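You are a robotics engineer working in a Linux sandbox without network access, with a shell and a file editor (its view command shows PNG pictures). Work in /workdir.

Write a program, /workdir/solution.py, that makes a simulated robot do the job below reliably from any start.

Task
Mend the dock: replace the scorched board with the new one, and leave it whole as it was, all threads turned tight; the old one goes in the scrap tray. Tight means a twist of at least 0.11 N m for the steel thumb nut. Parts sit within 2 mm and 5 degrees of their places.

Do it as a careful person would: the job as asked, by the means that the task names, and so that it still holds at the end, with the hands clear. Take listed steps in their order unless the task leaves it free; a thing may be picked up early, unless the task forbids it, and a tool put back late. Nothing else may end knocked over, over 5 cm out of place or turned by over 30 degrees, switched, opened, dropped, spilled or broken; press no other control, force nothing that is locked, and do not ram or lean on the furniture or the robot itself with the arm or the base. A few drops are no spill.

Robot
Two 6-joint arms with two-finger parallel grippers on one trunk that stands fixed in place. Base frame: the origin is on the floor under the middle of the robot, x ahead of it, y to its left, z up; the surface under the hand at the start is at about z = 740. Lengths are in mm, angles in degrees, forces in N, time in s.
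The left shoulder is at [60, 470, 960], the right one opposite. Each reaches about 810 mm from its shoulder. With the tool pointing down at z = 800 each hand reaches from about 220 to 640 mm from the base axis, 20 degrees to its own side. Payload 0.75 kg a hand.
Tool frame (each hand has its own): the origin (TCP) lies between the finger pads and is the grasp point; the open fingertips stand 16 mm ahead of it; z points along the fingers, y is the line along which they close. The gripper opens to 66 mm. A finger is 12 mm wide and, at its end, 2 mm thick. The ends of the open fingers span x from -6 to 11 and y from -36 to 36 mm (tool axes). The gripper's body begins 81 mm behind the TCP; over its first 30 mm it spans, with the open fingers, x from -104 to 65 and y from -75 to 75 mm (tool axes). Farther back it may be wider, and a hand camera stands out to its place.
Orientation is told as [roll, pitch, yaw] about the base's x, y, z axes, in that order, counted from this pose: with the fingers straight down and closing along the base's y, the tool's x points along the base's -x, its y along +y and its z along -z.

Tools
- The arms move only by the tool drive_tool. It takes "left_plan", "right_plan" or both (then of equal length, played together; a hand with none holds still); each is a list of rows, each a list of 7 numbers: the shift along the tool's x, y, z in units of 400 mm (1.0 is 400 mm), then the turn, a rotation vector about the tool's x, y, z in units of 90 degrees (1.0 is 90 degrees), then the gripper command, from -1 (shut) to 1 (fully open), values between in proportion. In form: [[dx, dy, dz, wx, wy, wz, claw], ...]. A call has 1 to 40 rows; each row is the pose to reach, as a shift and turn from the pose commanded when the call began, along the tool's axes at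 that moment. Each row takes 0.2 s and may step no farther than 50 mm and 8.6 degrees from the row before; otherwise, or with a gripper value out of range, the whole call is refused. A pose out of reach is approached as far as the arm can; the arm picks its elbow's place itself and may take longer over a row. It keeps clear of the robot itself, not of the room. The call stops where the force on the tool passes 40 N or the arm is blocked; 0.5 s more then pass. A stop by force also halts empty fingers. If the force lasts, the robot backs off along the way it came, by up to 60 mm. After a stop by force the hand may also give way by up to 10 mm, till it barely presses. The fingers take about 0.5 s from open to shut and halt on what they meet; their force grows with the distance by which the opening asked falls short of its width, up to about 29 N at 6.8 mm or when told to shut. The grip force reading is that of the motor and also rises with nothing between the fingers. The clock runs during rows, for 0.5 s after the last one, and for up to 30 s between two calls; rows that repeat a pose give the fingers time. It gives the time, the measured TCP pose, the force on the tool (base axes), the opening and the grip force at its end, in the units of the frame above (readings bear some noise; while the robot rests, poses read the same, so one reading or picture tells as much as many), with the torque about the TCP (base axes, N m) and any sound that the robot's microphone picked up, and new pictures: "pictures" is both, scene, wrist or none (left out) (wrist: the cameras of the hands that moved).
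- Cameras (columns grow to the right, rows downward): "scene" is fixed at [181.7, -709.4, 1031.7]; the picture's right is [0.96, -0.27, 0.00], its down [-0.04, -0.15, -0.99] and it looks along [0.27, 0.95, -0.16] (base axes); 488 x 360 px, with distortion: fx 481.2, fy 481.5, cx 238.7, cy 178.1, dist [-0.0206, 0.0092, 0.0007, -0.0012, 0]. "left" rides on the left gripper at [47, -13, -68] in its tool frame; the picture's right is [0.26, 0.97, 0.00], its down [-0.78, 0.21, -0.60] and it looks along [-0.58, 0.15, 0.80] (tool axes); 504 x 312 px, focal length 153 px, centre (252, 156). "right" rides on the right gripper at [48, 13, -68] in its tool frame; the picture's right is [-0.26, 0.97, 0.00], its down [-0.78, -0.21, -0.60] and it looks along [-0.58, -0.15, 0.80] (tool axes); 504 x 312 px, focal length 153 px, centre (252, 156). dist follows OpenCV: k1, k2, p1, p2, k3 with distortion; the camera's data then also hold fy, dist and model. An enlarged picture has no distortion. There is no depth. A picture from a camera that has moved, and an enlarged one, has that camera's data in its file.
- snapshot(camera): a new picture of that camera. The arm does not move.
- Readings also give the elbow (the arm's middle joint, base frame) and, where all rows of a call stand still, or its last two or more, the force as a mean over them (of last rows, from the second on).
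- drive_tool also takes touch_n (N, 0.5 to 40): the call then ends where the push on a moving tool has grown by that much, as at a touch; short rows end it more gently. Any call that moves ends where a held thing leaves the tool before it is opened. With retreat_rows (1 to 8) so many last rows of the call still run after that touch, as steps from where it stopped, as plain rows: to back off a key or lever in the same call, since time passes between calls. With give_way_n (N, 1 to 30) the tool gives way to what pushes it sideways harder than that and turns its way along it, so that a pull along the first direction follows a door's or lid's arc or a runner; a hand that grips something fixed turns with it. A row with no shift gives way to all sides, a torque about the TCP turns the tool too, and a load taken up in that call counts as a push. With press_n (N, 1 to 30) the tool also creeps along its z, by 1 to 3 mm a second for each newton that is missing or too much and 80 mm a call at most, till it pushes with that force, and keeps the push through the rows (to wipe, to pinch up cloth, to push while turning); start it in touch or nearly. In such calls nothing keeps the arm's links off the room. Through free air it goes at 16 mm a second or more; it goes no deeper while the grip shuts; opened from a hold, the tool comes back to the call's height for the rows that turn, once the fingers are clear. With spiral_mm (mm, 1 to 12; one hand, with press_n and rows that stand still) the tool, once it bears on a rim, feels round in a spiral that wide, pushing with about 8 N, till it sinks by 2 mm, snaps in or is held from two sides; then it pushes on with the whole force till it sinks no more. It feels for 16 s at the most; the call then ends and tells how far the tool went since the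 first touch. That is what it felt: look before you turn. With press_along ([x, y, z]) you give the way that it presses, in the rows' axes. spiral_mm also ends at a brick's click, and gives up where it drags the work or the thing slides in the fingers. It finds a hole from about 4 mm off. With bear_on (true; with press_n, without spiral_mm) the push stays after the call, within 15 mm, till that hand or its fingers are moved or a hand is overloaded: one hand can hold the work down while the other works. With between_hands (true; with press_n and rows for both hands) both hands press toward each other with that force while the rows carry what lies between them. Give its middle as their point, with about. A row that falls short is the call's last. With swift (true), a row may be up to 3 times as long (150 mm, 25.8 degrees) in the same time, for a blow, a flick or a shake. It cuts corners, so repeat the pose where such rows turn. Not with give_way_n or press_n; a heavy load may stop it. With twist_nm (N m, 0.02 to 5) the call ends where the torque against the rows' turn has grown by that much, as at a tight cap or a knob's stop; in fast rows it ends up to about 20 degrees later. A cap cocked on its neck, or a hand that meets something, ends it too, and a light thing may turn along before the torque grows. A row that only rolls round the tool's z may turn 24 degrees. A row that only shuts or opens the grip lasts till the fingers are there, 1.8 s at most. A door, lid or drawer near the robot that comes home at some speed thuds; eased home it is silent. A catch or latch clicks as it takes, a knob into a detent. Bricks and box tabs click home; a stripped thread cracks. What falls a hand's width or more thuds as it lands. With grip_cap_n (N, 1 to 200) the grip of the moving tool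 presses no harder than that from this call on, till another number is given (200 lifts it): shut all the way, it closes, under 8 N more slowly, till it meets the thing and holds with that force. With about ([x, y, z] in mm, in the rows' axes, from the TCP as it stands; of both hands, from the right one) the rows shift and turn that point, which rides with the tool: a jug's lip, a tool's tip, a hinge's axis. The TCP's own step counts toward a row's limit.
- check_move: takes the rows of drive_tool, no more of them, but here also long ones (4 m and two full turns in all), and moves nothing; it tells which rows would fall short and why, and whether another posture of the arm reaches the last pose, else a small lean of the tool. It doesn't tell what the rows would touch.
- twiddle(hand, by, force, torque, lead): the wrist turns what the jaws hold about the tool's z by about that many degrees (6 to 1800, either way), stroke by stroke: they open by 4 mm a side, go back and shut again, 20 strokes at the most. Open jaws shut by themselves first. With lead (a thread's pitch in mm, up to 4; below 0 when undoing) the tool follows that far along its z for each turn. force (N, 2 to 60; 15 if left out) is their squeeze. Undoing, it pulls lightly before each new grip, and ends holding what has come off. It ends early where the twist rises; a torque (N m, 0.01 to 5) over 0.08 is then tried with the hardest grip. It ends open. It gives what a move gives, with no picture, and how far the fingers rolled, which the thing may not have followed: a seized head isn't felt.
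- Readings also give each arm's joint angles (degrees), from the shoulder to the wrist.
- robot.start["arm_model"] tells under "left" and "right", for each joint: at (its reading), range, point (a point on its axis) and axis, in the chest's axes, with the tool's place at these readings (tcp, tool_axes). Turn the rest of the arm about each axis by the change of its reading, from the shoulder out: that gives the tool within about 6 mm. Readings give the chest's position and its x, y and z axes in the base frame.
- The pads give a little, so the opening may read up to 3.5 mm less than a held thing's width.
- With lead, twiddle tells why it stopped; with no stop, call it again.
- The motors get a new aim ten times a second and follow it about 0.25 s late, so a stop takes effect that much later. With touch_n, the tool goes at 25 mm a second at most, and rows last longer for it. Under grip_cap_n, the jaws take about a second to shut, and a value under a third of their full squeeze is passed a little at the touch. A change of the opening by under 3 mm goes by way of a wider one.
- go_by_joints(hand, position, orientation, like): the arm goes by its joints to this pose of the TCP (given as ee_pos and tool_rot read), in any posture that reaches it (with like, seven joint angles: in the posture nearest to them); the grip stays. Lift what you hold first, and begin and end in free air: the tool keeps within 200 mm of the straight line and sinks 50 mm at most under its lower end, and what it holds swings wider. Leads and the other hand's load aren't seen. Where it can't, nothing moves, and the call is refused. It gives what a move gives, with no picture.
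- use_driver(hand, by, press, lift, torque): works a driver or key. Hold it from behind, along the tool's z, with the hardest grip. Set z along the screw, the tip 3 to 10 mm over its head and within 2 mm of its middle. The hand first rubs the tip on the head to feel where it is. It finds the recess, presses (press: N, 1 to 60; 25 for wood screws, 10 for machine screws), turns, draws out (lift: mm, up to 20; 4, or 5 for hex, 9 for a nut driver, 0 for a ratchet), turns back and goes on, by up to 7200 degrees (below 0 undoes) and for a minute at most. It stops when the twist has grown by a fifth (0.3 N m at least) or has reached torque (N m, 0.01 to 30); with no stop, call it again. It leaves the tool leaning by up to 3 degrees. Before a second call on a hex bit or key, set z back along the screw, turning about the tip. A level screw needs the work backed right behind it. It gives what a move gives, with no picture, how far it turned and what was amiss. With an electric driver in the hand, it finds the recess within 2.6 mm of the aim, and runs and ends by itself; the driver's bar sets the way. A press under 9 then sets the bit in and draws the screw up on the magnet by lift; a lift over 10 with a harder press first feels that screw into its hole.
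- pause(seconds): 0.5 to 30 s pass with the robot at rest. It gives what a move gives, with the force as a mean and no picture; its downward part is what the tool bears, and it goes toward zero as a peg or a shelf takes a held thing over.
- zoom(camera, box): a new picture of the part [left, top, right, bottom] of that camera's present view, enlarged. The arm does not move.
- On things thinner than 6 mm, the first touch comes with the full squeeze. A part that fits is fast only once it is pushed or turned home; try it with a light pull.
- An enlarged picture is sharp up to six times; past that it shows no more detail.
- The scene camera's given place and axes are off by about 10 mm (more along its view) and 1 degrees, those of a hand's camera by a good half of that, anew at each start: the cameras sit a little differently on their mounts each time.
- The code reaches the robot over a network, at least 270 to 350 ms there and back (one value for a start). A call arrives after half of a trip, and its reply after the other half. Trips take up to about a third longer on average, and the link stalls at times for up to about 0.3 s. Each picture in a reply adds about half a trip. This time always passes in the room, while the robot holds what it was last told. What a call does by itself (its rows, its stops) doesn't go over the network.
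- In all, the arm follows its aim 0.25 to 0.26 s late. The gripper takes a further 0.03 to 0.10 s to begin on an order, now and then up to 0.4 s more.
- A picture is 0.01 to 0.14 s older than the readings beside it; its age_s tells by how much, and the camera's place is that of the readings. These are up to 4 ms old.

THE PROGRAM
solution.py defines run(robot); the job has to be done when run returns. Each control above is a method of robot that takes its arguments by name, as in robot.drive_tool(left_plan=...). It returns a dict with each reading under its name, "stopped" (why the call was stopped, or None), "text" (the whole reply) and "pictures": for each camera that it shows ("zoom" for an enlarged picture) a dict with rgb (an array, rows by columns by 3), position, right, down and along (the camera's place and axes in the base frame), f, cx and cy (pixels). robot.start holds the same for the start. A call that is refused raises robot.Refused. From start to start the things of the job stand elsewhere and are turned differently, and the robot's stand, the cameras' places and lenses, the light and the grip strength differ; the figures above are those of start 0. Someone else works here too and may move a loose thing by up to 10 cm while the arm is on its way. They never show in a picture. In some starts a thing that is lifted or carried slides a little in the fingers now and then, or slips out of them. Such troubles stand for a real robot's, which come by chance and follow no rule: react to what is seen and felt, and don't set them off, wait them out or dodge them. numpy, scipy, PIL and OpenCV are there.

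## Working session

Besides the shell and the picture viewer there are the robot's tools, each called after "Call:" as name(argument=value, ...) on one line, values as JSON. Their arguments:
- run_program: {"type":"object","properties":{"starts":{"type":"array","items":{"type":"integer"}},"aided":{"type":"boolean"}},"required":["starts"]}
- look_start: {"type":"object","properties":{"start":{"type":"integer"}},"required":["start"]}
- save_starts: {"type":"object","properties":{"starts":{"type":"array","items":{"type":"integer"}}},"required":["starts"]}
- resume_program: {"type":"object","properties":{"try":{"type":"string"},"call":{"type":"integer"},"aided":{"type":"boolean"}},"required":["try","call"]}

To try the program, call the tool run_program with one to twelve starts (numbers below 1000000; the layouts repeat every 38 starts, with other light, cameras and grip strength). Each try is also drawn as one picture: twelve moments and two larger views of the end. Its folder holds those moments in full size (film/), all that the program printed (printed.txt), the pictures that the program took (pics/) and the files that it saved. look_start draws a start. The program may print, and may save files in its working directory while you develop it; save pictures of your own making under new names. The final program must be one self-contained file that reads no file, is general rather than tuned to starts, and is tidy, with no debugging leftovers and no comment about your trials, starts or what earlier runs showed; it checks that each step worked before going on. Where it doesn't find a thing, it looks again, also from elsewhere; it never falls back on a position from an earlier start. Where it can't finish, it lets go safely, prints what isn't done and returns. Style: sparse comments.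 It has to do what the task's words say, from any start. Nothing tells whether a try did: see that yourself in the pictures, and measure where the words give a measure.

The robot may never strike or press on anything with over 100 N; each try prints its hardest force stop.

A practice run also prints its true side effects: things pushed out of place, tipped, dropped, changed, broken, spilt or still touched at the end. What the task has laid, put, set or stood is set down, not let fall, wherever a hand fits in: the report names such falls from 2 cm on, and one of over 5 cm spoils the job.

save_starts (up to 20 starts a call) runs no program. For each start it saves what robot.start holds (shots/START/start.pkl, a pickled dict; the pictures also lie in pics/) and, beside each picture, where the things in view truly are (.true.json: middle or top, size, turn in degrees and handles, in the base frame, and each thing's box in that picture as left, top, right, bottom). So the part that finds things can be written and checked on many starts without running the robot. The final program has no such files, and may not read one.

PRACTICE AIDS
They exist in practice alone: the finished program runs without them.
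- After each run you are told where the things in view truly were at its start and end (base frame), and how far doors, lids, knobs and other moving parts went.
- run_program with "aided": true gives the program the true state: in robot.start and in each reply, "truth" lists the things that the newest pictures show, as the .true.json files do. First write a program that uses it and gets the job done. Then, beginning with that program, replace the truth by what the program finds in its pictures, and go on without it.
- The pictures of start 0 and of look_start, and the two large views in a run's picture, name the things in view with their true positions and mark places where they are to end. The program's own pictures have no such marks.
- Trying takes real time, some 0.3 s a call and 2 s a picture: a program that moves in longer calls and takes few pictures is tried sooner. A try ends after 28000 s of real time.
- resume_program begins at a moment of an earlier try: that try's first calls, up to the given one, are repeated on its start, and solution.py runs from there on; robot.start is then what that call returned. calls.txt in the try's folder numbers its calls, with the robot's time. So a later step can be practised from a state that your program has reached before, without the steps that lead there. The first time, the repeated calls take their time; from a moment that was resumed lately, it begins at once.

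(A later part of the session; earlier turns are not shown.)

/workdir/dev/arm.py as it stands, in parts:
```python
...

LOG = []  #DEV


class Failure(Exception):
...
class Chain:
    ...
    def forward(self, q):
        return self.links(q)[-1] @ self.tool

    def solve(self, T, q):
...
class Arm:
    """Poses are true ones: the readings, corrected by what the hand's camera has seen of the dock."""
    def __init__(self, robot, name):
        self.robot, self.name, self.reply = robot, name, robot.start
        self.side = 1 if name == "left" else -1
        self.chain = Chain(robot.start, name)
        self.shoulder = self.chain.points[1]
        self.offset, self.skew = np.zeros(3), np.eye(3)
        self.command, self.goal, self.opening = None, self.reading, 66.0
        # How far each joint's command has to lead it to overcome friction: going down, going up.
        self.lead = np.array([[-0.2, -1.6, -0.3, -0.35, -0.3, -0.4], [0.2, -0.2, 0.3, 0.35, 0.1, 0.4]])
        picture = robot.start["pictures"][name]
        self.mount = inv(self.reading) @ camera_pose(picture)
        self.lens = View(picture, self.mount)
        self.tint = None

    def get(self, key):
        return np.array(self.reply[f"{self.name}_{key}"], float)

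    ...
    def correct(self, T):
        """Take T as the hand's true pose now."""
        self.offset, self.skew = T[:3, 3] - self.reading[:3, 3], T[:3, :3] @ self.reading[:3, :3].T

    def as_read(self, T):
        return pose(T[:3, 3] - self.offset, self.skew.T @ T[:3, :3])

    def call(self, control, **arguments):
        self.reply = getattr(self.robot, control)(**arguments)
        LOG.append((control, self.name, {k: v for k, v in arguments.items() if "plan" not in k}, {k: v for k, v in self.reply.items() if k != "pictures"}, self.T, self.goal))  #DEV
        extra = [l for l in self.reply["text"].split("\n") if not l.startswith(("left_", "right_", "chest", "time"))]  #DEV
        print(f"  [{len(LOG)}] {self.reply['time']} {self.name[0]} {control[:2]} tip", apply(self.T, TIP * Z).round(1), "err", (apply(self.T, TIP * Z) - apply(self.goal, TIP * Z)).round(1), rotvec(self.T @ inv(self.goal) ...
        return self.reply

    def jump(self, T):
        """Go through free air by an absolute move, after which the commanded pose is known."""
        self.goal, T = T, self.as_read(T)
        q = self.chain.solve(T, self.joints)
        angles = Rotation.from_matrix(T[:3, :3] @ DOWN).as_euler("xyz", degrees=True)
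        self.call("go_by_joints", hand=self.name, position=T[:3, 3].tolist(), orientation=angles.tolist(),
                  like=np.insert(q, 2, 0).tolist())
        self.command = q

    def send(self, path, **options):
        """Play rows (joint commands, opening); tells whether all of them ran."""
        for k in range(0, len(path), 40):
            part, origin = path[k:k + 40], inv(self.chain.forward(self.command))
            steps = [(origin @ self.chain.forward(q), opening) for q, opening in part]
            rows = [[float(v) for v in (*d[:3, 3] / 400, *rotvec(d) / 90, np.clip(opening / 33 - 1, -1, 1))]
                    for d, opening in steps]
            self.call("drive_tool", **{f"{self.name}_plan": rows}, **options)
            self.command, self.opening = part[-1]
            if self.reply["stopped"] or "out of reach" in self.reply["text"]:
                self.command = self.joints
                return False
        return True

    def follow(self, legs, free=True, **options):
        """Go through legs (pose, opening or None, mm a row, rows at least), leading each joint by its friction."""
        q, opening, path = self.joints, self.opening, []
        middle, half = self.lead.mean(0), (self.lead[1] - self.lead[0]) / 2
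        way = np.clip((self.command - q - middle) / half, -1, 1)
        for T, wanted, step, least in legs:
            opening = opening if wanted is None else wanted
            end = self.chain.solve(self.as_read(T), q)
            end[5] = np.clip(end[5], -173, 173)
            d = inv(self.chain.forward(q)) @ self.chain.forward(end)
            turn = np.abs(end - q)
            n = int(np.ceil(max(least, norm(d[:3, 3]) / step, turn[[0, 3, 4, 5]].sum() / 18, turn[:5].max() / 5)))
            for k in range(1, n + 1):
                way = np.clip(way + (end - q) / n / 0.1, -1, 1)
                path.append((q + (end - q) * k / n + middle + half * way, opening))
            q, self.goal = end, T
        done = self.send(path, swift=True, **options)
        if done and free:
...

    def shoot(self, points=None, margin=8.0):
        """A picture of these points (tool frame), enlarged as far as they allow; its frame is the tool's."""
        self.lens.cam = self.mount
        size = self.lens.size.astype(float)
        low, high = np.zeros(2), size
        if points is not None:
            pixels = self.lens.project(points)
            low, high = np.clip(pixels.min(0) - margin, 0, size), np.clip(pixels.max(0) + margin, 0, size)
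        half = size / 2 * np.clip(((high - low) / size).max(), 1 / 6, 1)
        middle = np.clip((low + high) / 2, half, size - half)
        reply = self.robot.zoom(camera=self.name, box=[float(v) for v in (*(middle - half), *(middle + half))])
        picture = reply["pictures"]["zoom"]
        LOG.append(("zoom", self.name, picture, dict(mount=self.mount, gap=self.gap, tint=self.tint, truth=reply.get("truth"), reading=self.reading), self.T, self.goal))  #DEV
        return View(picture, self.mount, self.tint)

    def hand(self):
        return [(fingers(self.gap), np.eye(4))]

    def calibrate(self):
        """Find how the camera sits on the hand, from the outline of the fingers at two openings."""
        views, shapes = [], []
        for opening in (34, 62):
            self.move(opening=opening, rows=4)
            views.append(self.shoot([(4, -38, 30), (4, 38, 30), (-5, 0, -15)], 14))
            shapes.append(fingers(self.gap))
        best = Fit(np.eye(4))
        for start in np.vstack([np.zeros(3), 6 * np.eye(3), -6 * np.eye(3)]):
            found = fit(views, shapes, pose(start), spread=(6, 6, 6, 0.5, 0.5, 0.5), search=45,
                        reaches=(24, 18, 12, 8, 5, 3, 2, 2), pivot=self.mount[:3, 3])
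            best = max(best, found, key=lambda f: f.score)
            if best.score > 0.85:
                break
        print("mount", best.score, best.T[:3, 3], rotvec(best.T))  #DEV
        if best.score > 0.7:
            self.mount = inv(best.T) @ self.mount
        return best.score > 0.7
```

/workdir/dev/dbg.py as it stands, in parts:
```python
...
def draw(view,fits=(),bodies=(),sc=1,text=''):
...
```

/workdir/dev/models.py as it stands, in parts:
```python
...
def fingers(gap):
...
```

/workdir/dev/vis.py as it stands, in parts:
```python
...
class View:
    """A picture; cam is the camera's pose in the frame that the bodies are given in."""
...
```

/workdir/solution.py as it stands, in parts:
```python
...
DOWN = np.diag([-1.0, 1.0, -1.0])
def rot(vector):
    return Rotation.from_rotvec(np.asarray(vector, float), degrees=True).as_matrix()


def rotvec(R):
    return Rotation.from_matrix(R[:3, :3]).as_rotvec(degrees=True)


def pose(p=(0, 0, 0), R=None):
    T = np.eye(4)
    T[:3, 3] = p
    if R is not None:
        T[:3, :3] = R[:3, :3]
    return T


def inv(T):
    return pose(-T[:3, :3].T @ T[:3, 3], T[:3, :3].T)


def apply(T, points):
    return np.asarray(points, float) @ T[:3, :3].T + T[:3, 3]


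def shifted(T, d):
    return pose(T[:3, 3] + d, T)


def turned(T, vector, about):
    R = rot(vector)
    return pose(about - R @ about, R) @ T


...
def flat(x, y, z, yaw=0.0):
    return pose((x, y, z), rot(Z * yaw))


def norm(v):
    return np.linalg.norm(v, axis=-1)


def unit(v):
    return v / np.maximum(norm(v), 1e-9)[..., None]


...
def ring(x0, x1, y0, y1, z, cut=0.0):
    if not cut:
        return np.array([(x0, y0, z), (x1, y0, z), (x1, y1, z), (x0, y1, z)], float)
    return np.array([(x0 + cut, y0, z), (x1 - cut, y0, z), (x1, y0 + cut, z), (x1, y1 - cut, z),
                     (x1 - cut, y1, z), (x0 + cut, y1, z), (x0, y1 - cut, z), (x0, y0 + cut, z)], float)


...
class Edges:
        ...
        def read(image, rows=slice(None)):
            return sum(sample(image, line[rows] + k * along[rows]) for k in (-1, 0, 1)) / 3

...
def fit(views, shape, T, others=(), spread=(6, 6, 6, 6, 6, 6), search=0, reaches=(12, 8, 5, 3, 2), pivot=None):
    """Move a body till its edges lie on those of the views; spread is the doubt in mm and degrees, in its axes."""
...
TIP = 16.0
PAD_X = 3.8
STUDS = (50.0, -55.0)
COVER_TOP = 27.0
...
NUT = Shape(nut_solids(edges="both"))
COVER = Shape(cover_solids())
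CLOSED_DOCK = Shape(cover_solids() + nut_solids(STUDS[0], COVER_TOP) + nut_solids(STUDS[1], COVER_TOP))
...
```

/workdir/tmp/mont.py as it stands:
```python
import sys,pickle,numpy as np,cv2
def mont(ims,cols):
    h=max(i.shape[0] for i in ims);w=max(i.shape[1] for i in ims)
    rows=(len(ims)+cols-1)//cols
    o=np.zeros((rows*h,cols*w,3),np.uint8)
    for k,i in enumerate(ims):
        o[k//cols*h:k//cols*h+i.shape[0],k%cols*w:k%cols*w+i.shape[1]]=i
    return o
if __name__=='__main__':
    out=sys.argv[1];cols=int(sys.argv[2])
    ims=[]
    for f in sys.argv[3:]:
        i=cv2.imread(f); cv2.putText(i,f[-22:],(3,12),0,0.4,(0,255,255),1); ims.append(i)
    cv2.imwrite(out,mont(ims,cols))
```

```bash
cd /workdir/dev; python3 - <<'EOF'
s=open('arm.py').read()
a=s.index('        self.command, self.goal, self.opening = None'); b=s.index('        picture = robot.start["pictures"][name]')
s=s[:a]+'''        self.goal, self.opening, self.lag = self.reading, 66.0, np.zeros(3)
        self.command, self.wanted, self.way = self.joints, self.joints, np.zeros(6)
'''+s[b:]
a=s.index('    def jump(self'); b=s.index('    def shoot(self')
s=s[:a]+'''    def jump(self, T):
        """Go through free air by an absolute move, after which the commanded pose is known."""
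        self.goal, T = T, self.as_read(T)
        q = self.chain.solve(T, self.joints)
        angles = Rotation.from_matrix(T[:3, :3] @ DOWN).as_euler("xyz", degrees=True)
        self.call("go_by_joints", hand=self.name, position=T[:3, 3].tolist(), orientation=angles.tolist(),
                  like=np.insert(q, 2, 0).tolist())
        self.command, self.wanted, self.way, self.lag = q, q, np.zeros(6), np.zeros(3)

    def lead(self, q):
        """How far the joints' commands must run ahead to make up for weight and friction."""
        load = norm((apply(self.chain.forward(q), -WRIST * Z) - self.shoulder)[:2]) / 500
        return np.array([0, -1.22 * load, 0, 0, -0.3, 0]) + self.way * (0.17, 0.82 * load, 0, 0, 0, 0.3)

    def play(self, legs, **options):
        """Go through legs (joints, opening or None, rows at least); tells whether all rows ran."""
        path = []
        for end, opening, least in legs:
            self.opening = self.opening if opening is None else opening
            change = end - self.wanted
            n = int(np.ceil(max(least, np.abs(change[[0, 3, 4, 5]]).sum() / 23, np.abs(change[:5]).max() / 5)))
            for k in range(1, n + 1):
                self.way = np.clip(self.way + change / n / (0.04, 0.08, 1, 1, 1, 0.2), -1, 1)
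                q = self.wanted + change * k / n
                path.append((q + self.lead(q), self.opening))
            self.wanted = end
        for k in range(0, len(path), 40):
            part, origin = path[k:k + 40], inv(self.chain.forward(self.command))
            steps = [(origin @ self.chain.forward(q), opening) for q, opening in part]
            rows = [[float(v) for v in (*d[:3, 3] / 400, *rotvec(d) / 90, np.clip(opening / 33 - 1, -1, 1))]
                    for d, opening in steps]
            self.call("drive_tool", **{f"{self.name}_plan": rows}, swift=True, **options)
            self.command = part[-1][0]
            if self.reply["stopped"] or "out of reach" in self.reply["text"]:
                self.command, self.wanted, self.goal = self.joints, self.joints, self.T
                return False
        return True

    def follow(self, legs, **options):
        """Go through legs (pose, opening or None, mm a row)."""
        q, here, plan = self.wanted, self.goal, []
        for T, opening, step in legs:
            q = self.chain.solve(self.as_read(shifted(T, self.lag)), q)
            plan.append((q, opening, max(1.0, norm(T[:3, 3] - here[:3, 3]) / step)))
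            here = T
        self.goal = here
        return self.play(plan, **options)

    def move(self, T, opening=None, step=30.0, **options):
        return self.follow([(T, opening, step)], **options)

    def grip(self, opening, **options):
        return self.play([(self.wanted, opening, 2)], **options)

    def error(self, point=TIP * Z):
        return apply(self.goal, point) - apply(self.T, point)

    def trim(self, gain=0.6):
        self.lag = np.clip(self.lag + gain * self.error(), -8, 8)

'''+s[b:]
s=s.replace('self.move(opening=opening, rows=4)','self.grip(opening)')
s=s.replace('LOG = []  #DEV\n','LOG = []  #DEV\nWRIST = 200.0\n')
open('arm.py','w').write(s)
EOF
cat > build.py <<'EOF'
import sys,re,base64
final='--final' in sys.argv
state=[a[8:] for a in sys.argv if a.startswith('--state=')]
mods=[a for a in sys.argv[1:] if not a.startswith('--')]
out=''
for m in ['geo','shape','vis','models','arm']+mods:
    t=''
    for l in open(f'/workdir/dev/{m}.py'):
        if '#DEV' in l and (final or re.match(r'from \w+ import \*',l)): continue
        t+=l
    out+=t.strip('\n')+'\n\n\n'
if state: out+='STATE=%r\n'%base64.b64encode(open(state[0],'rb').read())
elif not final: out+='STATE=None\n'
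compile(out,'solution.py','exec')
open('/workdir/solution.py','w').write(out.rstrip('\n')+'\n')
EOF
cat > e5.py <<'EOF'
from arm import *  #DEV
import pickle,base64
np.set_printoptions(precision=2,suppress=True,linewidth=200)
def run(robot):
    try: job(robot)
    finally: pickle.dump(LOG,open('log.pkl','wb'))
KEYS='offset skew goal opening lag command wanted way mount tint'.split()
def job(robot):
    a,b=Arm(robot,'left'),Arm(robot,'right')
    def save(tag):
        pickle.dump(dict(n=len(LOG),tag=tag,arms=[{k:getattr(x,k) for k in KEYS} for x in (a,b)]),open(f'state_{len(LOG)}.pkl','wb')); print('STATE',len(LOG),tag)
    D=flat(380,145,752,-90)
    b.jump(pose((280,-400,980),DOWN))
    a.jump(pose((D[0,3]-30,D[1,3]-120,850),rot(-50*Z)@DOWN))
    a.calibrate()
    def look(shape=COVER,search=60,oth=[]):
        G=inv(a.T)@D
        v=a.shoot(apply(G,shape.points),search/4+3)
        F=fit([v],shape,G,a.hand()+[(s,inv(a.T)@t) for s,t in oth],spread=(20,20,20,6,6,6),search=search,reaches=(24,20,14,8,5,3,2))
        print('look',F.score,F.count,(a.T@F.T-D)[:3,3],rotvec(a.T@F.T@inv(D)))
        a.correct(D@inv(F.T))
    a.move(pose(D[:3,3]+(0,0,110),DOWN)); look(CLOSED_DOCK)
    for i,lean,caps,spot in ((1,0,[200,8,8,5,5,3,2,8,8],(300,260)),(0,9,[8,8,5,5,3,3,2,5,5],(340,270))):
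        N=D@pose((STUDS[i],0,COVER_TOP))
        def nut():
            g=inv(a.T)@N
            v=a.shoot(apply(g,NUT.points),10)
            F=fit([v],NUT,g,a.hand()+[(COVER,inv(a.T)@D)],spread=(2,2,5,.1,.1,.1),reaches=(20,14,8,5,3,2))
            ts=[t for t in LOG[-1][3]['truth'] or [] if 'nut' in t['name']]
            t=min(ts,key=lambda t:norm(t['centre']-N[:3,3]))
            print('nut %.2f'%F.score,(a.T@F.T)[:3,3], F.T[:3,3],t['centre'],t['yaw'],t['tilt'],t['foot_top_z'])
            N[2,3]=t['centre'][2]-5.5
        u=unit((N[:3,3]-a.shoulder)*(1,1,0)); az=np.degrees(np.arctan2(u[1],u[0]))
        R=rot(az*Z)@rot(-lean*Y)@DOWN
        G=pose(N[:3,3]+7*Z,R)@pose((0,0,-TIP))
        a.lag*=0
        a.move(shifted(G,40*Z),opening=22); look(search=20)
        a.move(shifted(G,20*Z),step=4); a.trim(1)
        a.move(shifted(G,9*Z),step=3); a.trim()
        nut()
        a.move(G,step=3); a.trim(.5)
        def stroke(q7,op,**kw):
            q=a.chain.solve(a.as_read(shifted(G,a.lag)),a.wanted); q0=q[5]; q[5]=a.wanted[5]; e=q.copy(); e[5]=q7
            a.goal=G@pose(R=rot((q0-q7)*Z))
            a.play([(a.wanted,op,1),(e,op,1)],**kw)
        if lean:
            a.follow([(G,0,3)]+[(turned(G,5*k*Z,N[:3,3]),0,3) for k in range(1,6)],grip_cap_n=200); nut()
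        stroke(-168,22); a.trim(.5)
        for cap in caps:
            stroke(168,0,grip_cap_n=cap); nut()
            stroke(-168,22); a.trim(.5)
        stroke(0,22); a.trim(.5)
        G=G@pose((-2.5,0,0)); a.move(G,step=1)
        a.grip(0,grip_cap_n=200); nut()
        a.move(shifted(G,8*Z),step=2); N[2,3]+=8; nut()
        a.move(shifted(G,25*Z),step=4); N[2,3]+=17; nut()
        a.shoot(apply(inv(a.T)@D,[(STUDS[i],0,27),(STUDS[i],0,60)]),10)
        P=shifted(G,np.r_[spot,740]-np.r_[N[:2,3],784])
        a.move(shifted(P,69*Z),step=15); a.move(shifted(P,12*Z),step=10); a.trim(); a.move(shifted(P,-1*Z),step=3)
        a.grip(26); N=flat(*spot,740); nut()
        a.move(shifted(P,25*Z),step=4); nut()
        a.move(shifted(P,85*Z),step=15); nut()
        save('nut')
    G=pose(D[:3,3]+(0,0,14),rot(-90*Z)@DOWN)@pose((-PAD_X,0,-TIP))
    for p,yaw in (((0,0,100),0),((0,40,70),-90),((0,-40,70),90),((20,55,70),0),((20,-50,70),0)):
        a.move(pose(D[:3,3]+p,rot(yaw*Z)@DOWN),opening=66); look(search=20)
        for s in STUDS: a.shoot(apply(inv(a.T)@D,[(s,0,27),(s,0,36)]),10)
    a.move(shifted(G,40*Z)); look(search=20)
    a.move(shifted(G,20*Z),step=4); a.trim(1); a.move(G,step=4); a.grip(0); look(search=10)
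    for h in (10,25,50):
        a.move(shifted(G,h*Z),step=3); a.shoot()
        print([(t['name'],t['centre'],t.get('tilt')) for t in LOG[-1][3]['truth'] if 'centre' in t])
    P=shifted(G,(-20,-160,-12))
    a.move(shifted(P,62*Z),step=15); a.move(shifted(P,12*Z),step=10); a.trim(); a.move(shifted(P,-1*Z),step=3); a.grip(66)
    a.move(shifted(P,80*Z),step=8)
    save('cover')
    corners=ring(-80,80,-45,45,0)
    for p,yaw in (((0,0,100),0),((0,-10,80),-90),((0,10,80),90),((20,0,70),0),((-10,0,70),-180),((0,0,70),-135)):
        a.move(pose(D[:3,3]+p,rot(yaw*Z)@DOWN)); a.shoot(apply(inv(a.T)@D,corners),3); a.shoot(apply(inv(a.T)@D,corners*.55),3)
        print([t for t in LOG[-1][3]['truth'] if 'scorch' in t['name']])
    save('seen')
EOF
python3 build.py e5
```

```text
(no output)
```

Call:
run_program(starts=[3], aided=true)

```text
start 3: the program ran to its end; ended at 327 s after 169 calls; force stops 0; side effects: dock base was pushed out of place; picture: runs/013_start3/film.png
truly, at the start (base frame, mm): new board middle [263.0, 157.0, 748.0], turned 141.0 degrees; dock cover middle [380.0, 145.0, 768.0], turned -90.0 degrees; steel thumb nut middle [380.0, 200.0, 784.0], turned -90.0 degrees; steel thumb nut middle [380.0, 95.0, 784.0], turned -90.0 degrees; scrap tray top [495.0, 259.0, 744.0], turned -103.0 degrees; dock base middle [380.0, 145.0, 766.0], turned -90.0 degrees; scrap tray middle [495.0, 259.0, 750.0], turned -103.0 degrees; dock leaflet middle [689.0, 88.0, 873.0], turned -98.0 degrees
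truly, at the end (base frame, mm): new board middle [263.0, 157.0, 748.0], turned 141.0 degrees; dock cover middle [382.0, -29.0, 763.0], turned -97.0 degrees; steel thumb nut middle [389.0, 26.0, 779.0], turned -88.0 degrees; steel thumb nut middle [376.0, -78.0, 779.0], turned -97.0 degrees; scrap tray top [495.0, 259.0, 744.0], turned -103.0 degrees; scrap tray middle [495.0, 259.0, 750.0], turned -103.0 degrees; dock base middle [382.0, -29.0, 761.0], turned -97.0 degrees; dock leaflet middle [689.0, 88.0, 873.0], turned -98.0 degrees; middle frame middle [490.0, -380.0, 751.0], turned -92.0 degrees; back shell middle [495.0, -600.0, 763.0], turned -90.0 degrees; screen unit middle [620.0, -390.0, 746.0], turned -88.0 degrees
 -6.2] Tz -0.01 q7 -50.4 gap 55.2 32.9
[('new board', [263.0, 157.0, 748.0], 0), ('dock cover', [396.0, 136.0, 792.0], 6), ('steel thumb nut', [401.0, 191.0, 809.0], 6), ('steel thumb nut', [388.0, 86.0, 808.0], 6), ('dock base', [396.0, 136.0, 791.0], 6), ('scrap tray', [495.0, 259.0, 750.0], 0), ('dock leaflet', [689.0, 88.0, 873.0], 0), ('middle frame', [490.0, -380.0, 751.0], 0), ('back shell', [495.0, -600.0, 763.0], 0), ('screen unit', [620.0, -390.0, 746.0], 0)]
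  [145] 296.1 l dr tip [379.5 142.9 812.6] err [-0.5  1.7 -3.4] [ 0.5  0.7 -0.5] F [ 1.5 -2.1 -6.6] Tz -0.03 q7 -51.6 gap 55.2 33.2
[('new board', [263.0, 157.0, 748.0], 0), ('dock cover', [397.0, 135.0, 818.0], 6), ('steel thumb nut', [402.0, 189.0, 834.0], 6), ('steel thumb nut', [389.0, 85.0, 834.0], 6), ('dock base', [397.0, 135.0, 816.0], 6), ('scrap tray', [495.0, 259.0, 750.0], 0), ('dock leaflet', [689.0, 88.0, 873.0], 0), ('middle frame', [490.0, -380.0, 751.0], 0), ('back shell', [495.0, -600.0, 763.0], 0), ('screen unit', [620.0, -390.0, 746.0], 0)]
  [147] 299.6 l dr tip [356.8 -19.8 811.6] err [-3.2 -1.  -4.4] [ 0.5  0.4 -0.4] F [-4.3  7.3 -1.7] Tz -0.02 q7 -40.0 gap 55.2 33.0
  [148] 301.5 l dr tip [358.4 -22.4 764.1] err [-1.6 -3.6 -1.9] [ 0.1  0.2 -0.3] F [ 0.1 -0.8 -0.3] Tz 0.02 q7 -39.2 gap 55.2 33.1
  [149] 303.3 l dr tip [361.4 -20.7 760.4] err [ 1.4 -1.9  7.4] [-0.1 -0.  -0.1] F [ 0.  -0.5 13.9] Tz 0.02 q7 -39.4 gap 55.2 33.5
  [150] 304.8 l dr tip [363.5 -17.9 754. ] err [3.5 0.9 1. ] [0.  0.  0.2] F [ 0.5 -1.7  2.1] Tz 0.02 q7 -39.2 gap 66.0 0.0
  [151] 307.8 l dr tip [363.9 -16.3 835.3] err [3.9 2.5 1.3] [ 0.1 -0.1 -0.3] F [ 1.2 -2.5 -2.4] Tz -0.04 q7 -41.0 gap 66.0 0.0
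STATE 151 cover
  [152] 310.6 l dr tip [382.7 147.2 838.2] err [2.7 2.2 2.2] [-0.1  0.   0.2] F [ 4.9 -4.5 -0.6] Tz 0.02 q7 37.7 gap 66.0 0.1
[]
  [155] 313.5 l dr tip [379.8 138.  817. ] err [-0.2  3.   1. ] [0.3 0.3 0. ] F [-3.4  2.9  1.1] Tz 0.05 q7 -50.8 gap 66.0 0.1
[]
  [158] 316.9 l dr tip [383.4 156.1 819.9] err [3.4 1.1 3.9] [-0.  -0.2 -0.2] F [ 4.2 -5.2 -1.4] Tz -0.08 q7 127.0 gap 66.0 0.0
[]
  [161] 319.9 l dr tip [400.  147.1 806.4] err [-0.   2.1  0.4] [ 0.3  0.2 -0.2] F [-4.4  2.7  0.9] Tz 0.0 q7 36.5 gap 66.0 0.1
[]
  [164] 323.3 l dr tip [373.5 144.3 809.6] err [ 3.5 -0.7  3.6] [-0.   0.1 -0. ] F [ 4.8 -4.2 -1.6] Tz 0.03 q7 -140.4 gap 66.0 0.1
[]
  [167] 325.6 l dr tip [381.7 147.4 806.5] err [1.7 2.4 0.5] [0.3 0.2 0.1] F [-3.1  2.9  0.7] Tz 0.04 q7 -96.3 gap 66.0 0.1
[]
STATE 169 seen
```

```bash
cd /workdir; cut -c1-170 runs/013_start3/printed.txt | head -140 | sed 's/ l dr tip//'
```

```text
  [1] 2.5 r go tip [ 279.2 -398.9  961.2] err [-0.8  1.1 -2.8] [-0.2  0.9  0.3] F [3.  0.5 2.2] Tz -0.02 q7 17.5 gap 66.0 0.0
  [2] 4.6 l go tip [347.1  30.2 826.6] err [-2.9  5.2 -7.4] [1.4 0.8 0.1] F [-3.3  5.3  1.1] Tz 0.0 q7 7.0 gap 66.0 0.0
  [3] 5.9 [348.7  27.8 826.8] err [-1.3  2.8 -7.2] [0.9 0.5 0.1] F [-0.3 -0.1 -0.8] Tz 0.03 q7 7.0 gap 33.9 0.1
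  [5] 7.8 [348.8  26.4 827.3] err [-1.2  1.4 -6.7] [0.5 0.4 0.2] F [ 4.2 -4.7 -1. ] Tz -0.01 q7 7.0 gap 62.1 0.1
mount 1.0 [ 2.61 -4.47 -3.52] [-0.1   0.94  0.48]
  [7] 10.3 [381.3 144.9 847. ] err [ 1.3 -0.1  1. ] [0.1 0.1 0.3] F [ 4.2 -5.  -1.7] Tz 0.0 q7 45.6 gap 62.1 0.1
look 0.9647218453188603 711 [ 2.43 -0.72 -0.73] [ 0.97 -1.01 -2.13]
  [9] 12.4 [380.4 198.5 827.4] err [ 0.4 -1.5  1.4] [-0.2 -0.1  0.3] F [ 3.4 -3.8 -1.4] Tz 0.02 q7 0.0 gap 21.9 0.0
look 0.7699757869249395 318 [ 1.08 -2.71  2.77] [-5.24 -2.38 -0.45]
  [11] 14.8 [380.6 199.9 806.5] err [ 0.6 -0.1  0.5] [ 0.  -0.  -0.3] F [ 4.2 -3.5 -2.6] Tz -0.02 q7 -5.2 gap 21.9 0.0
  [12] 16.5 [378.8 201.4 794.3] err [-1.2  1.4 -0.7] [-0.2 -0.2 -0.3] F [ 0.2 -0.7  2.6] Tz -0.01 q7 -5.2 gap 21.9 0.0
nut 0.09 [380.87 199.85 778.24] [-2.51  0.09 32.03] [380.0, 200.0, 784.0] -90.0 0 [779.0, 790.0]
  [14] 18.4 [378.3 201.8 785.5] err [-1.7  1.8 -0.5] [ 0.1  0.1 -0.2] F [-1.6  1.1  1.4] Tz -0.04 q7 -5.2 gap 21.9 0.1
  [15] 21.2 [389.5 201.5 788. ] err [9.5 1.5 2. ] [-0.4 -1.   1.3] F [ 5.7 -0.4  6. ] Tz 0.13 q7 -167.5 gap 21.9 0.1
  [16] 25.6 [375.5 197.1 785.2] err [-4.5 -2.9 -0.8] [-0.1 -0.1 -0.4] F [ 2.5 -2.2 -2.5] Tz -0.03 q7 167.7 gap 0.0 25.5
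nut 0.05 [379.97 199.99 779.86] [ 0.77 -5.29 21.3 ] [393.0, 199.0, 787.0] -89.0 6 [781.0, 793.0]
  [18] 30.5 [375.4 196.6 786.7] err [-4.6 -3.4  0.7] [-0.2 -0.3 -0.7] F [ 2.4 -2.6 -1.6] Tz -0.04 q7 -168.4 gap 21.9 0.1
  [19] 35.5 [376.7 201.3 783.9] err [-3.3  1.3 -2.1] [ 0.   0.3 -0. ] F [-0.9  1.6  1.1] Tz -0.05 q7 167.7 gap 0.0 19.4
nut 0.07 [381.42 200.06 783.18] [ 4.12 -2.65 16.66] [402.0, 200.0, 788.0] -94.0 6 [782.0, 794.0]
  [21] 40.4 [377.  202.8 783.4] err [-3.   2.8 -2.6] [0.2 0.3 0.3] F [-1.9  2.2  0.1] Tz 0.07 q7 -167.9 gap 21.9 0.2
  [22] 45.5 [378.1 200.6 783.9] err [-1.9  0.6 -2.1] [0.4 0.2 0.1] F [-2.8  3.2  1.1] Tz 0.08 q7 168.2 gap 0.0 19.1
nut 0.17 [381.27 200.99 783.37] [ 1.85 -2.6  16.48] [403.0, 200.0, 788.0] -94.0 5 [782.0, 794.0]
  [24] 50.4 [388.6 219.6 782.4] err [ 8.6 19.6 -3.6] [1.4 0.5 2. ] F [ 0.5 10.5  2. ] Tz -0.02 q7 -168.1 gap 20.4 0.1
  [25] 55.1 [372.3 193.1 785.7] err [-7.7 -6.9 -0.3] [ 0.2  0.4 -0.3] F [ 1.1 -0.7 -3.2] Tz -0.04 q7 167.8 gap 0.0 0.0
nut 0.17 [377.91 198.11 782.91] [ 0.   -7.53 18.73] [386.0, 199.0, 787.0] -85.0 5 [781.0, 793.0]
  [27] 59.9 [374.6 192.7 788. ] err [-5.4 -7.3  2. ] [ 0.  -0.1 -0.1] F [ 0.9 -1.5 -2.2] Tz -0.01 q7 -168.0 gap 21.9 0.1
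  [28] 64.9 [378.8 195.9 788.5] err [-1.2 -4.1  2.5] [-0.1 -0.3  0.1] F [-1.2  0.1  0.6] Tz 0.04 q7 168.0 gap 0.0 11.0
nut 0.14 [378.28 199.18 783.26] [-2.8  -1.87 21.19] [399.0, 195.0, 788.0] -98.0 6 [782.0, 794.0]
  [30] 69.7 [391.1 213.2 788.1] err [11.1 13.2  2.1] [ 0.6 -0.6  2. ] F [1.5 6.2 2.3] Tz -0.06 q7 -168.1 gap 21.0 0.0
  [31] 74.3 [371.  192.9 786.9] err [-9.  -7.1  0.9] [ 0.  -0.  -0.1] F [ 0.6 -0.5 -3.1] Tz 0.01 q7 167.9 gap 0.0 25.7
nut 0.20 [381.64 197.77 783.85] [  3.33 -11.25  19.02] [383.0, 200.0, 787.0] -83.0 4 [781.0, 793.0]
  [33] 79.1 [372.4 191.7 789. ] err [-7.6 -8.3  3. ] [-0.3 -0.1 -0.2] F [ 1.1 -1.1 -0.7] Tz -0.04 q7 -168.2 gap 21.9 0.1
  [34] 84.1 [374.8 197.5 783.1] err [-5.2 -2.5 -2.9] [0.1 0.3 0.3] F [-3.   2.6  1.5] Tz 0.04 q7 168.1 gap 0.0 0.1
nut 0.11 [381.33 202.14 782.7 ] [ 1.   -7.95 16.33] [398.0, 200.0, 788.0] -85.0 5 [781.0, 794.0]
  [36] 89.0 [376.5 198.4 782.5] err [-3.5 -1.6 -3.5] [0.1 0.2 0.3] F [-1.5  0.4  1.2] Tz -0.01 q7 -168.0 gap 21.9 0.0
  [37] 94.0 [375.9 199.2 782.8] err [-4.1 -0.8 -3.2] [ 0.3  0.4 -0.1] F [ 3.1 -2.1 -2.1] Tz 0.03 q7 167.8 gap 0.0 11.2
nut 0.09 [379.37 199.14 781.72] [ 2.4  -2.57 17.02] [408.0, 191.0, 789.0] -91.0 7 [782.0, 795.0]
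  [39] 98.8 [377.1 198.8 784.4] err [-2.9 -1.2 -1.6] [ 0.1  0.3 -0.1] F [ 1.7 -2.3 -1.9] Tz -0.02 q7 -168.2 gap 21.9 0.0
  [40] 103.9 [378.8 199.1 785.8] err [-1.2 -0.9 -0.2] [0.1 0.2 0.1] F [ 0.5 -1.  -2. ] Tz 0.0 q7 168.0 gap 0.0 10.5
nut 0.21 [380.07 201.36 783.77] [-0.79 -2.43 18.  ] [408.0, 191.0, 789.0] -91.0 7 [782.0, 795.0]
  [42] 108.7 [379.1 199.4 786.6] err [-0.9 -0.6  0.6] [0.2 0.1 0. ] F [-0.2  0.8 -1.6] Tz -0.02 q7 -167.9 gap 21.9 0.1
  [43] 111.3 [380.  199.8 786.6] err [-0.  -0.2  0.6] [ 0.1 -0.  -0.4] F [1.1 0.1 0.2] Tz -0.03 q7 -0.5 gap 21.9 0.0
  [44] 112.7 [380.3 198.9 784.7] err [-1.6  0.5 -1.3] [0.1 0.2 0.5] F [-3.   2.3  1.1] Tz 0.02 q7 -4.6 gap 21.9 0.1
  [45] 114.2 [380.8 198.8 785. ] err [-1.1  0.4 -1. ] [0.1 0.3 0.1] F [-3.9  2.4  1.6] Tz 0.02 q7 -5.0 gap 0.0 25.7
nut 0.13 [381.52 201.78 784.7 ] [ 1.33  2.75 16.27] [408.0, 191.0, 789.0] -91.0 7 [782.0, 795.0]
  [47] 116.3 [380.9 198.9 792.2] err [-1.   0.5 -1.8] [ 0.2  0.3 -0. ] F [ 0.9 -0.9 -3. ] Tz -0.03 q7 -5.0 gap 0.0 25.5
nut 0.28 [381.06 199.83 791.6 ] [ 0.44  0.79 16.56] [408.0, 191.0, 789.0] -91.0 7 [782.0, 795.0]
  [49] 118.7 [380.2 199.5 808.7] err [-1.7  1.1 -2.3] [ 0.1  0.3 -0. ] F [ 0.2 -0.1 -3.3] Tz 0.0 q7 -5.1 gap 0.0 25.5
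nut 0.07 [379.39 199.29 799.63] [ 0.41 -0.65 25.04] [408.0, 191.0, 789.0] -91.0 7 [782.0, 795.0]
  [52] 122.0 [303.8 254.7 813.1] err [ 1.9 -3.7  2.1] [-0.3 -0.3 -0.1] F [ 2.9 -2.5 -1.7] Tz -0.06 q7 -4.1 gap 0.0 25.9
  [53] 124.0 [302.3 255.7 755.3] err [ 0.4 -2.6  1.3] [-0.2 -0.2 -0.4] F [ 0.4 -1.3  1.2] Tz -0.01 q7 -5.3 gap 0.0 26.2
  [54] 126.1 [303.6 257.7 742.8] err [ 1.7 -0.6  1.8] [-0.2 -0.2 -0.5] F [-1.5  1.   8.2] Tz 0.04 q7 -6.4 gap 0.0 25.8
  [55] 127.5 [296.9 250.3 743.3] err [-5.1 -8.1  2.3] [-0.4  0.  -1.1] F [-6.2 -3.1 15.2] Tz 0.15 q7 -5.8 gap 24.9 0.0
nut 0.04 [298.75 259.24 738.9 ] [ 4.51  8.02 20.29] [408.0, 191.0, 789.0] -91.0 7 [782.0, 795.0]
  [57] 130.3 [302.7 258.3 766.4] err [ 0.8 -0.1 -0.6] [-0.3 -0.3  0.3] F [ 3.4 -1.2 -3.3] Tz 0.03 q7 -5.0 gap 26.1 0.1
nut 0.03 [301.57 261.48 784.96] [ 2.81  1.67 -2.62] [408.0, 191.0, 789.0] -91.0 7 [782.0, 795.0]
  [59] 132.5 [299.6 260.9 823.7] err [-2.3  2.5 -3.3] [0.1 0.2 0.3] F [ 0.5 -0.3 -3.4] Tz 0.0 q7 -4.1 gap 26.1 0.1
nut 0.00 [300.07 259.93 783.7 ] [-1.13 -0.46 55.96] [408.0, 191.0, 789.0] -91.0 7 [782.0, 795.0]
STATE 60 nut
  [61] 135.3 [373.9  98.1 823.2] err [-6.1  3.1 -2.8] [0.1 0.2 0.3] F [-2.8  2.8  1.5] Tz 0.0 q7 -3.3 gap 21.9 0.0
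look 0.09682539682539683 61 [ 0.57 -2.99  9.39] [-4.88  4.23 -2.91]
  [63] 137.7 [378.9  97.4 803.9] err [-1.1  2.4 -2.1] [ 0.5 -0.1 -0.1] F [-1.7  0.6  1.9] Tz -0.02 q7 -18.3 gap 21.9 0.0
  [64] 139.3 [378.4  95.2 793.9] err [-1.6  0.2 -1.1] [ 0.3  0.1 -0.2] F [-1.9  2.   0.9] Tz -0.04 q7 -19.2 gap 21.9 0.1
nut 0.20 [377.97  94.24 781.94] [ 1.35 -1.02 27.93] [389.0, 87.0, 788.0] -100.0 7 [781.0, 794.0]
  [66] 141.3 [380.2  96.1 786. ] err [0.2 1.1 0. ] [ 0.6  0.3 -0.4] F [-2.1  2.2  1.9] Tz -0.03 q7 -19.6 gap 21.9 0.0
  [67] 143.3 [378.3  94.6 784.7] err [-1.7 -0.4 -1.3] [0.1 0.5 0.1] F [-1.3  1.8 -1.1] Tz 0.04 q7 12.2 gap 0.0 25.6
nut 0.27 [381.12  96.58 782.46] [-1.38  3.02 18.5 ] [389.0, 87.0, 788.0] -100.0 7 [781.0, 794.0]
  [69] 146.9 [381.3  93.8 786.9] err [ 1.3 -1.2  0.9] [ 0.3 -0.   0.1] F [0.3 0.2 1.4] Tz -0.02 q7 -167.7 gap 21.9 0.1
  [70] 151.9 [381.7  94.3 786.9] err [ 1.7 -0.7  0.9] [0.2 0.1 0.3] F [ 1.8 -1.9 -0.2] Tz -0.01 q7 168.2 gap 0.0 11.1
nut 0.00 [379.81  95.03 782.94] [-2.43  0.64 19.69] [389.0, 87.0, 788.0] -100.0 7 [781.0, 794.0]
  [72] 156.7 [381.3  93.8 786.8] err [ 1.3 -1.2  0.8] [-0.  -0.   0.1] F [ 2.  -2.2 -0.4] Tz -0.04 q7 -168.2 gap 21.9 0.1
  [73] 161.7 [381.   94.3 787.7] err [ 1.  -0.7  1.7] [-0.  -0.2 -0.3] F [ 4.2 -4.2 -1.7] Tz -0.04 q7 167.4 gap 0.0 18.4
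nut 0.00 [380.   95.  782.5] [-1.99  0.1  20.91] [389.0, 87.0, 788.0] -100.0 7 [781.0, 794.0]
  [75] 166.5 [381.7  94.6 788.8] err [ 1.7 -0.4  2.8] [ 0.  -0.3  0.1] F [ 2.6 -1.9 -1.8] Tz -0.05 q7 -167.9 gap 21.9 0.0
  [76] 171.5 [379.5  93.5 788.5] err [-0.5 -1.5  2.5] [ 0.1 -0.3  0.1] F [ 0.  -0.9 -0.6] Tz 0.05 q7 168.4 gap 0.0 0.2
nut 0.18 [378.52  95.63 784.51] [-2.73 -1.03 19.55] [389.0, 87.0, 788.0] -100.0 7 [781.0, 794.0]
  [78] 176.3 [378.9  93.4 788.6] err [-1.1 -1.6  2.6] [-0.  -0.1 -0.1] F [0.5 1.1 0.2] Tz -0.04 q7 -167.9 gap 21.9 0.0
  [79] 181.5 [379.9  97.2 782.2] err [-0.1  2.2 -3.8] [0.5 0.3 0.3] F [-0.5  1.   1.6] Tz 0.01 q7 168.2 gap 0.0 25.6
nut 0.13 [379.69  94.34 784.16] [ 2.01  2.29 14.4 ] [389.0, 87.0, 788.0] -100.0 7 [781.0, 794.0]
  [81] 186.3 [380.1  97.1 781.9] err [ 0.1  2.1 -4.1] [0.4 0.2 0.3] F [-0.5  1.4  0.7] Tz 0.01 q7 -167.8 gap 21.9 0.1
  [82] 191.4 [377.4  94.4 783.3] err [-2.6 -0.6 -2.7] [ 0.4  0.2 -0.1] F [ 2.3 -1.9 -2.3] Tz -0.03 q7 168.2 gap 0.0 19.6
nut 0.11 [380.16  95.74 783.74] [ 1.17 -2.87 15.72] [389.0, 87.0, 788.0] -100.0 7 [781.0, 794.0]
  [84] 196.3 [377.6  94.5 784.7] err [-2.4 -0.5 -1.3] [ 0.4  0.4 -0. ] F [ 1.5 -0.8 -1.9] Tz 0.0 q7 -167.8 gap 21.9 0.1
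  [85] 201.4 [381.2  96.1 786.3] err [1.2 1.1 0.3] [ 0.2  0.1 -0. ] F [ 0.6 -1.5 -2.3] Tz 0.01 q7 167.6 gap 0.0 0.1
nut 0.00 [379.82  95.84 780.71] [-1.72  1.04 21.47] [389.0, 87.0, 788.0] -100.0 7 [781.0, 794.0]
  [87] 206.1 [381.6  95.9 786.8] err [1.6 0.9 0.8] [0.2 0.1 0.2] F [ 0.6  0.  -1.5] Tz 0.02 q7 -168.1 gap 21.9 0.1
  [88] 211.2 [379.4  94.2 787.3] err [-0.6 -0.8  1.3] [ 0.3  0.  -0.1] F [ 0.  -0.2  0.4] Tz 0.01 q7 168.1 gap 0.0 0.0
nut 0.21 [379.03  95.4  784.17] [-1.49 -0.69 18.98] [389.0, 87.0, 788.0] -100.0 7 [781.0, 794.0]
  [90] 216.0 [378.9  93.6 787.4] err [-1.1 -1.4  1.4] [ 0.2  0.1 -0.1] F [-0.5  0.  -0.7] Tz -0.02 q7 -167.9 gap 21.9 0.1
  [91] 221.2 [382.1  95.6 787. ] err [2.1 0.6 1. ] [ 0.1 -0.2  0.4] F [-0.1  0.6  0.9] Tz -0.07 q7 168.4 gap 0.0 13.7
nut 0.30 [379.24  94.41 784.02] [-1.82  2.76 18.74] [389.0, 87.0, 788.0] -100.0 7 [781.0, 794.0]
  [93] 226.1 [381.1  95.5 786.3] err [1.1 0.5 0.3] [ 0.1 -0.  -0. ] F [-1.2  1.4  0.3] Tz 0.01 q7 -168.2 gap 21.9 0.1
  [94] 231.1 [379.3  93.9 785.9] err [-0.7 -1.1 -0.1] [ 0.2 -0.  -0. ] F [ 2.6 -1.8  0. ] Tz -0.03 q7 168.2 gap 0.0 16.9
nut 0.08 [380.12  94.92 783.71] [-0.37 -1.36 18.09] [389.0, 87.0, 788.0] -100.0 7 [781.0, 794.0]
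  [96] 235.9 [379.6  93.9 785.9] err [-0.4 -1.1 -0.1] [ 0.   0.  -0.1] F [ 0.9 -1.3  1.4] Tz -0.05 q7 -168.0 gap 21.9 0.1
  [97] 238.5 [380.4  96.9 784.4] err [ 0.4  1.9 -1.6] [0.3 0.1 0. ] F [-0.9  1.5 -0.5] Tz 0.04 q7 -0.2 gap 21.9 0.1
  [98] 240.0 [379.3  94.4 785. ] err [-2.3  1.2 -1.3] [ 0.4  0.1 -0. ] F [-4.1  2.9  0.9] Tz 0.01 q7 -19.3 gap 21.9 0.0
  [99] 241.4 [379.1  93.7 784.9] err [-2.5  0.6 -1.4] [ 0.3  0.2 -0.5] F [-3.7  2.5 -0.3] Tz 0.01 q7 -20.1 gap 0.0 26.3
nut 0.28 [380.15  96.57 785.07] [ 1.47  2.65 15.65] [389.0, 87.0, 788.0] -100.0 7 [781.0, 794.0]
  [101] 243.6 [380.2  92.8 792.5] err [-1.4 -0.3 -1.9] [0.3 0.4 0.1] F [ 0.4 -0.6 -3.1] Tz 0.03 q7 -18.8 gap 0.0 25.9
nut 0.17 [380.03  96.91 793.8 ] [ 2.96  2.52 14.28] [389.0, 87.0, 788.0] -100.0 7 [781.0, 794.0]
  [103] 246.0 [379.5  93.2 808.9] err [-2.1  0.1 -2.5] [0.3 0.4 0.1] F [ 0.8 -0.2 -2.9] Tz 0.07 q7 -18.0 gap 0.0 25.6
nut 0.23 [378.05  92.81 796.82] [ 2.39 -1.32 27.9 ] [389.0, 87.0, 788.0] -100.0 7 [781.0, 794.0]
  [106] 250.2 [342.  268.2 814.6] err [0.4 0.1 3.2] [ 0.1 -0.1 -0.3] F [ 3.1 -2.4 -1.9] Tz -0.08 q7 -45.8 gap 0.0 26.1
  [107] 252.3 [342.7 266.4 757.2] err [ 1.1 -1.8  2.8] [ 0.  -0.  -0.2] F [ 1.  -0.6  1.9] Tz -0.1 q7 -56.4 gap 0.0 25.9
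  [108] 254.1 [342.6 267.8 742.3] err [ 1.  -0.3  0.9] [-0.  -0.1 -0.3] F [ 0.5 -0.2  2.7] Tz -0.13 q7 -61.0 gap 0.0 25.3
  [109] 255.5 [343.3 268.1 742.1] err [ 1.7 -0.   0.7] [ 0.1 -0.3  0.1] F [ 1.6 -0.2  2.5] Tz -0.01 q7 -60.6 gap 26.1 0.1
nut 0.02 [340.8  270.4  742.12] [ 3.37 -0.43 15.4 ] [408.0, 191.0, 789.0] -91.0 7 [782.0, 795.0]
  [111] 258.3 [341.5 268.7 765.8] err [-0.1  0.5 -1.6] [-0.  -0.   0.2] F [ 2.6 -1.5 -3.7] Tz 0.06 q7 -54.5 gap 26.1 0.1
nut 0.19 [340.52 269.65 783.6 ] [-1.44 -0.08 -1.83] [408.0, 191.0, 789.0] -91.0 7 [782.0, 795.0]
  [113] 260.5 [338.7 269.8 823.9] err [-2.9  1.7 -3.4] [0.1 0.2 0.5] F [ 0.9 -0.2 -3.5] Tz 0.04 q7 -43.7 gap 26.1 0.1
nut 0.11 [340.69 270.95 785.56] [ 5.44  2.3  54.  ] [408.0, 191.0, 789.0] -91.0 7 [782.0, 795.0]
STATE 114 nut
  [115] 263.3 [377.4 144.8 832.5] err [-2.6 -0.2 -3.5] [ 0.1  0.3 -0.1] F [-3.   2.4  0.9] Tz 0.02 q7 30.4 gap 66.0 0.0
look 0.08657465495608532 69 [-1.94 -3.2   6.37] [-6.53  8.34  2.49]
  [119] 267.0 [382.9 184.1 806.3] err [ 2.9 -0.9  0.3] [ 0.1 -0.7 -0.3] F [ 0.5 -0.3  1. ] Tz -0.04 q7 -74.9 gap 66.0 0.0
look 0.2595978062157221 142 [7.13 9.04 2.94] [ 12.47 -10.64 -11.79]
  [123] 271.6 [376.6 105.2 803.5] err [-3.4  0.2 -2.5] [ 0.1  0.5 -0.2] F [-2.7  3.1  0.4] Tz 0.02 q7 120.0 gap 66.0 0.0
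look 0.45267489711934156 220 [ -3.16  11.82 -22.04] [ 5.71 -6.23  2.29]
  [127] 275.2 [400.9 199.8 806.7] err [ 0.9 -0.2  0.7] [-0.2 -0.1 -0. ] F [ 4.6 -2.4 -2.3] Tz 0.03 q7 32.9 gap 66.0 0.1
look 0.07518796992481203 40 [2.06 8.99 5.06] [ 3.42 -1.78 -4.55]
  [131] 278.6 [395.8  94.5 802.9] err [-4.2 -0.5 -3.1] [-0.   0.4 -0. ] F [-3.1  4.2  1. ] Tz 0.01 q7 40.8 gap 66.0 0.0
look 0.3943262411347518 278 [ -7.28  -1.61 -10.72] [-3.95  1.63  4.42]
  [135] 282.1 [381.6 141.1 805.2] err [ 1.6 -0.1 -0.8] [ 0.1 -0.2 -0. ] F [ 4.2 -4.3 -1.9] Tz -0.02 q7 -50.7 gap 66.0 0.0
look 0.4723926380368098 231 [ 8.9   0.26 -1.53] [0.84 1.63 0.28]
  [137] 284.5 [377.9 142.3 783. ] err [-2.1  1.1 -3. ] [ 0.2  0.3 -0.5] F [-3.6  2.8  1.3] Tz -0.04 q7 -52.0 gap 66.0 0.1
  [138] 286.3 [379.6 141.6 766.4] err [-0.4  0.4  0.4] [0.1 0.5 0.1] F [-1.5  2.2  1.4] Tz 0.04 q7 -51.4 gap 66.0 0.1
  [139] 288.3 [380.9 141.4 766.7] err [0.9 0.2 0.7] [0.1 0.3 0.3] F [-0.9  2.1  2.6] Tz 0.01 q7 -51.1 gap 55.2 32.5
look 0.48044692737430167 258 [ 0.87 -2.07  0.46] [-0.16  0.27  1.88]
  [141] 290.5 [378.7 144.4 771.8] err [-1.3  3.2 -4.2] [ 0.7  0.5 -0.1] F [ 1.5 -1.7 -6.6] Tz -0.05 q7 -49.9 gap 55.2 33.5
[('new board', [263.0, 157.0, 748.0], 0), ('dock cover', [397.0, 136.0, 778.0], 6), ('steel thumb nut', [401.0, 191.0, 794.0], 6), ('steel thumb nut', [389.0, 87.0, 794.0
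  [143] 292.9 [379.2 143.7 786.9] err [-0.8  2.5 -4.1] [ 0.6  0.5 -0.2] F [ 0.6 -1.  -6.2] Tz -0.01 q7 -50.4 gap 55.2 32.9
[('new board', [263.0, 157.0, 748.0], 0), ('dock cover', [396.0, 136.0, 792.0], 6), ('steel thumb nut', [401.0, 191.0, 809.0], 6), ('steel thumb nut', [388.0, 86.0, 808.0
  [145] 296.1 [379.5 142.9 812.6] err [-0.5  1.7 -3.4] [ 0.5  0.7 -0.5] F [ 1.5 -2.1 -6.6] Tz -0.03 q7 -51.6 gap 55.2 33.2
[('new board', [263.0, 157.0, 748.0], 0), ('dock cover', [397.0, 135.0, 818.0], 6), ('steel thumb nut', [402.0, 189.0, 834.0], 6), ('steel thumb nut', [389.0, 85.0, 834.0
  [147] 299.6 [356.8 -19.8 811.6] err [-3.2 -1.  -4.4] [ 0.5  0.4 -0.4] F [-4.3  7.3 -1.7] Tz -0.02 q7 -40.0 gap 55.2 33.0
  [148] 301.5 [358.4 -22.4 764.1] err [-1.6 -3.6 -1.9] [ 0.1  0.2 -0.3] F [ 0.1 -0.8 -0.3] Tz 0.02 q7 -39.2 gap 55.2 33.1
  [149] 303.3 [361.4 -20.7 760.4] err [ 1.4 -1.9  7.4] [-0.1 -0.  -0.1] F [ 0.  -0.5 13.9] Tz 0.02 q7 -39.4 gap 55.2 33.5
  [150] 304.8 [363.5 -17.9 754. ] err [3.5 0.9 1. ] [0.  0.  0.2] F [ 0.5 -1.7  2.1] Tz 0.02 q7 -39.2 gap 66.0 0.0
  [151] 307.8 [363.9 -16.3 835.3] err [3.9 2.5 1.3] [ 0.1 -0.1 -0.3] F [ 1.2 -2.5 -2.4] Tz -0.04 q7 -41.0 gap 66.0 0.0
```

```bash
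cd /workdir/dev; cat >> dbg.py <<'EOF'
def load(run):
    return pickle.load(open(f'/workdir/runs/{run}/log.pkl','rb'))
def view_of(l):
    return View(l[2],l[3]['mount'],l[3]['tint'])
def sheet(ims,cols,path='/workdir/tmp/a.png'):
    h=max(i.shape[0] for i in ims);w=max(i.shape[1] for i in ims)
    out=np.zeros((h*(-(-len(ims)//cols)),w*cols,3),np.uint8)
    for k,i in enumerate(ims): out[k//cols*h:k//cols*h+i.shape[0],k%cols*w:k%cols*w+i.shape[1]]=i
    cv2.imwrite(path,out)
EOF
cat > /workdir/tmp/v1.py <<'EOF'
import sys; sys.path.insert(0,'/workdir/dev')
from dbg import *
from models import *
L=load('013_start3'); D=flat(380,145,752,-90)
ims=[]
for k in (8,10):
    l=L[k-1]; v=view_of(l); G=inv(l[4])@D; H=[(fingers(l[3]['gap']),np.eye(4))]
    for sh,sp in ((COVER,6),(CLOSED_DOCK,6)):
        F=fit([v],sh,G,H,spread=(20,20,20,sp,sp,sp),search=20,reaches=(24,20,14,8,5,3,2))
        print(k,F.score,F.count,(l[4]@F.T-D)[:3,3],rotvec(l[4]@F.T@inv(D)),np.sqrt(np.diag(np.linalg.inv(F.info))))
        ims.append(draw(v,[F],sc=1))
for k in (153,156,159,162,165): ims.append(draw(view_of(L[k-1])))
sheet(ims,3)
EOF
python3 /workdir/tmp/v1.py
```

```text
8 0.9464831804281345 619 [ 2.4  -0.72 -0.72] [ 0.97 -0.93 -2.12] [0.04 0.04 0.1  0.14 0.15 0.05]
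8 0.966078697421981 712 [ 2.43 -0.72 -0.73] [ 0.96 -1.01 -2.13] [0.03 0.03 0.09 0.12 0.14 0.05]
10 0.7699757869249395 318 [ 1.08 -2.71  2.77] [-5.24 -2.38 -0.45] [0.05 0.05 0.33 0.23 0.24 0.07]
10 0.740506329113924 351 [-0.01 -0.46  0.54] [-0.59  0.09 -0.23] [0.09 0.06 0.26 0.19 0.27 0.08]
```

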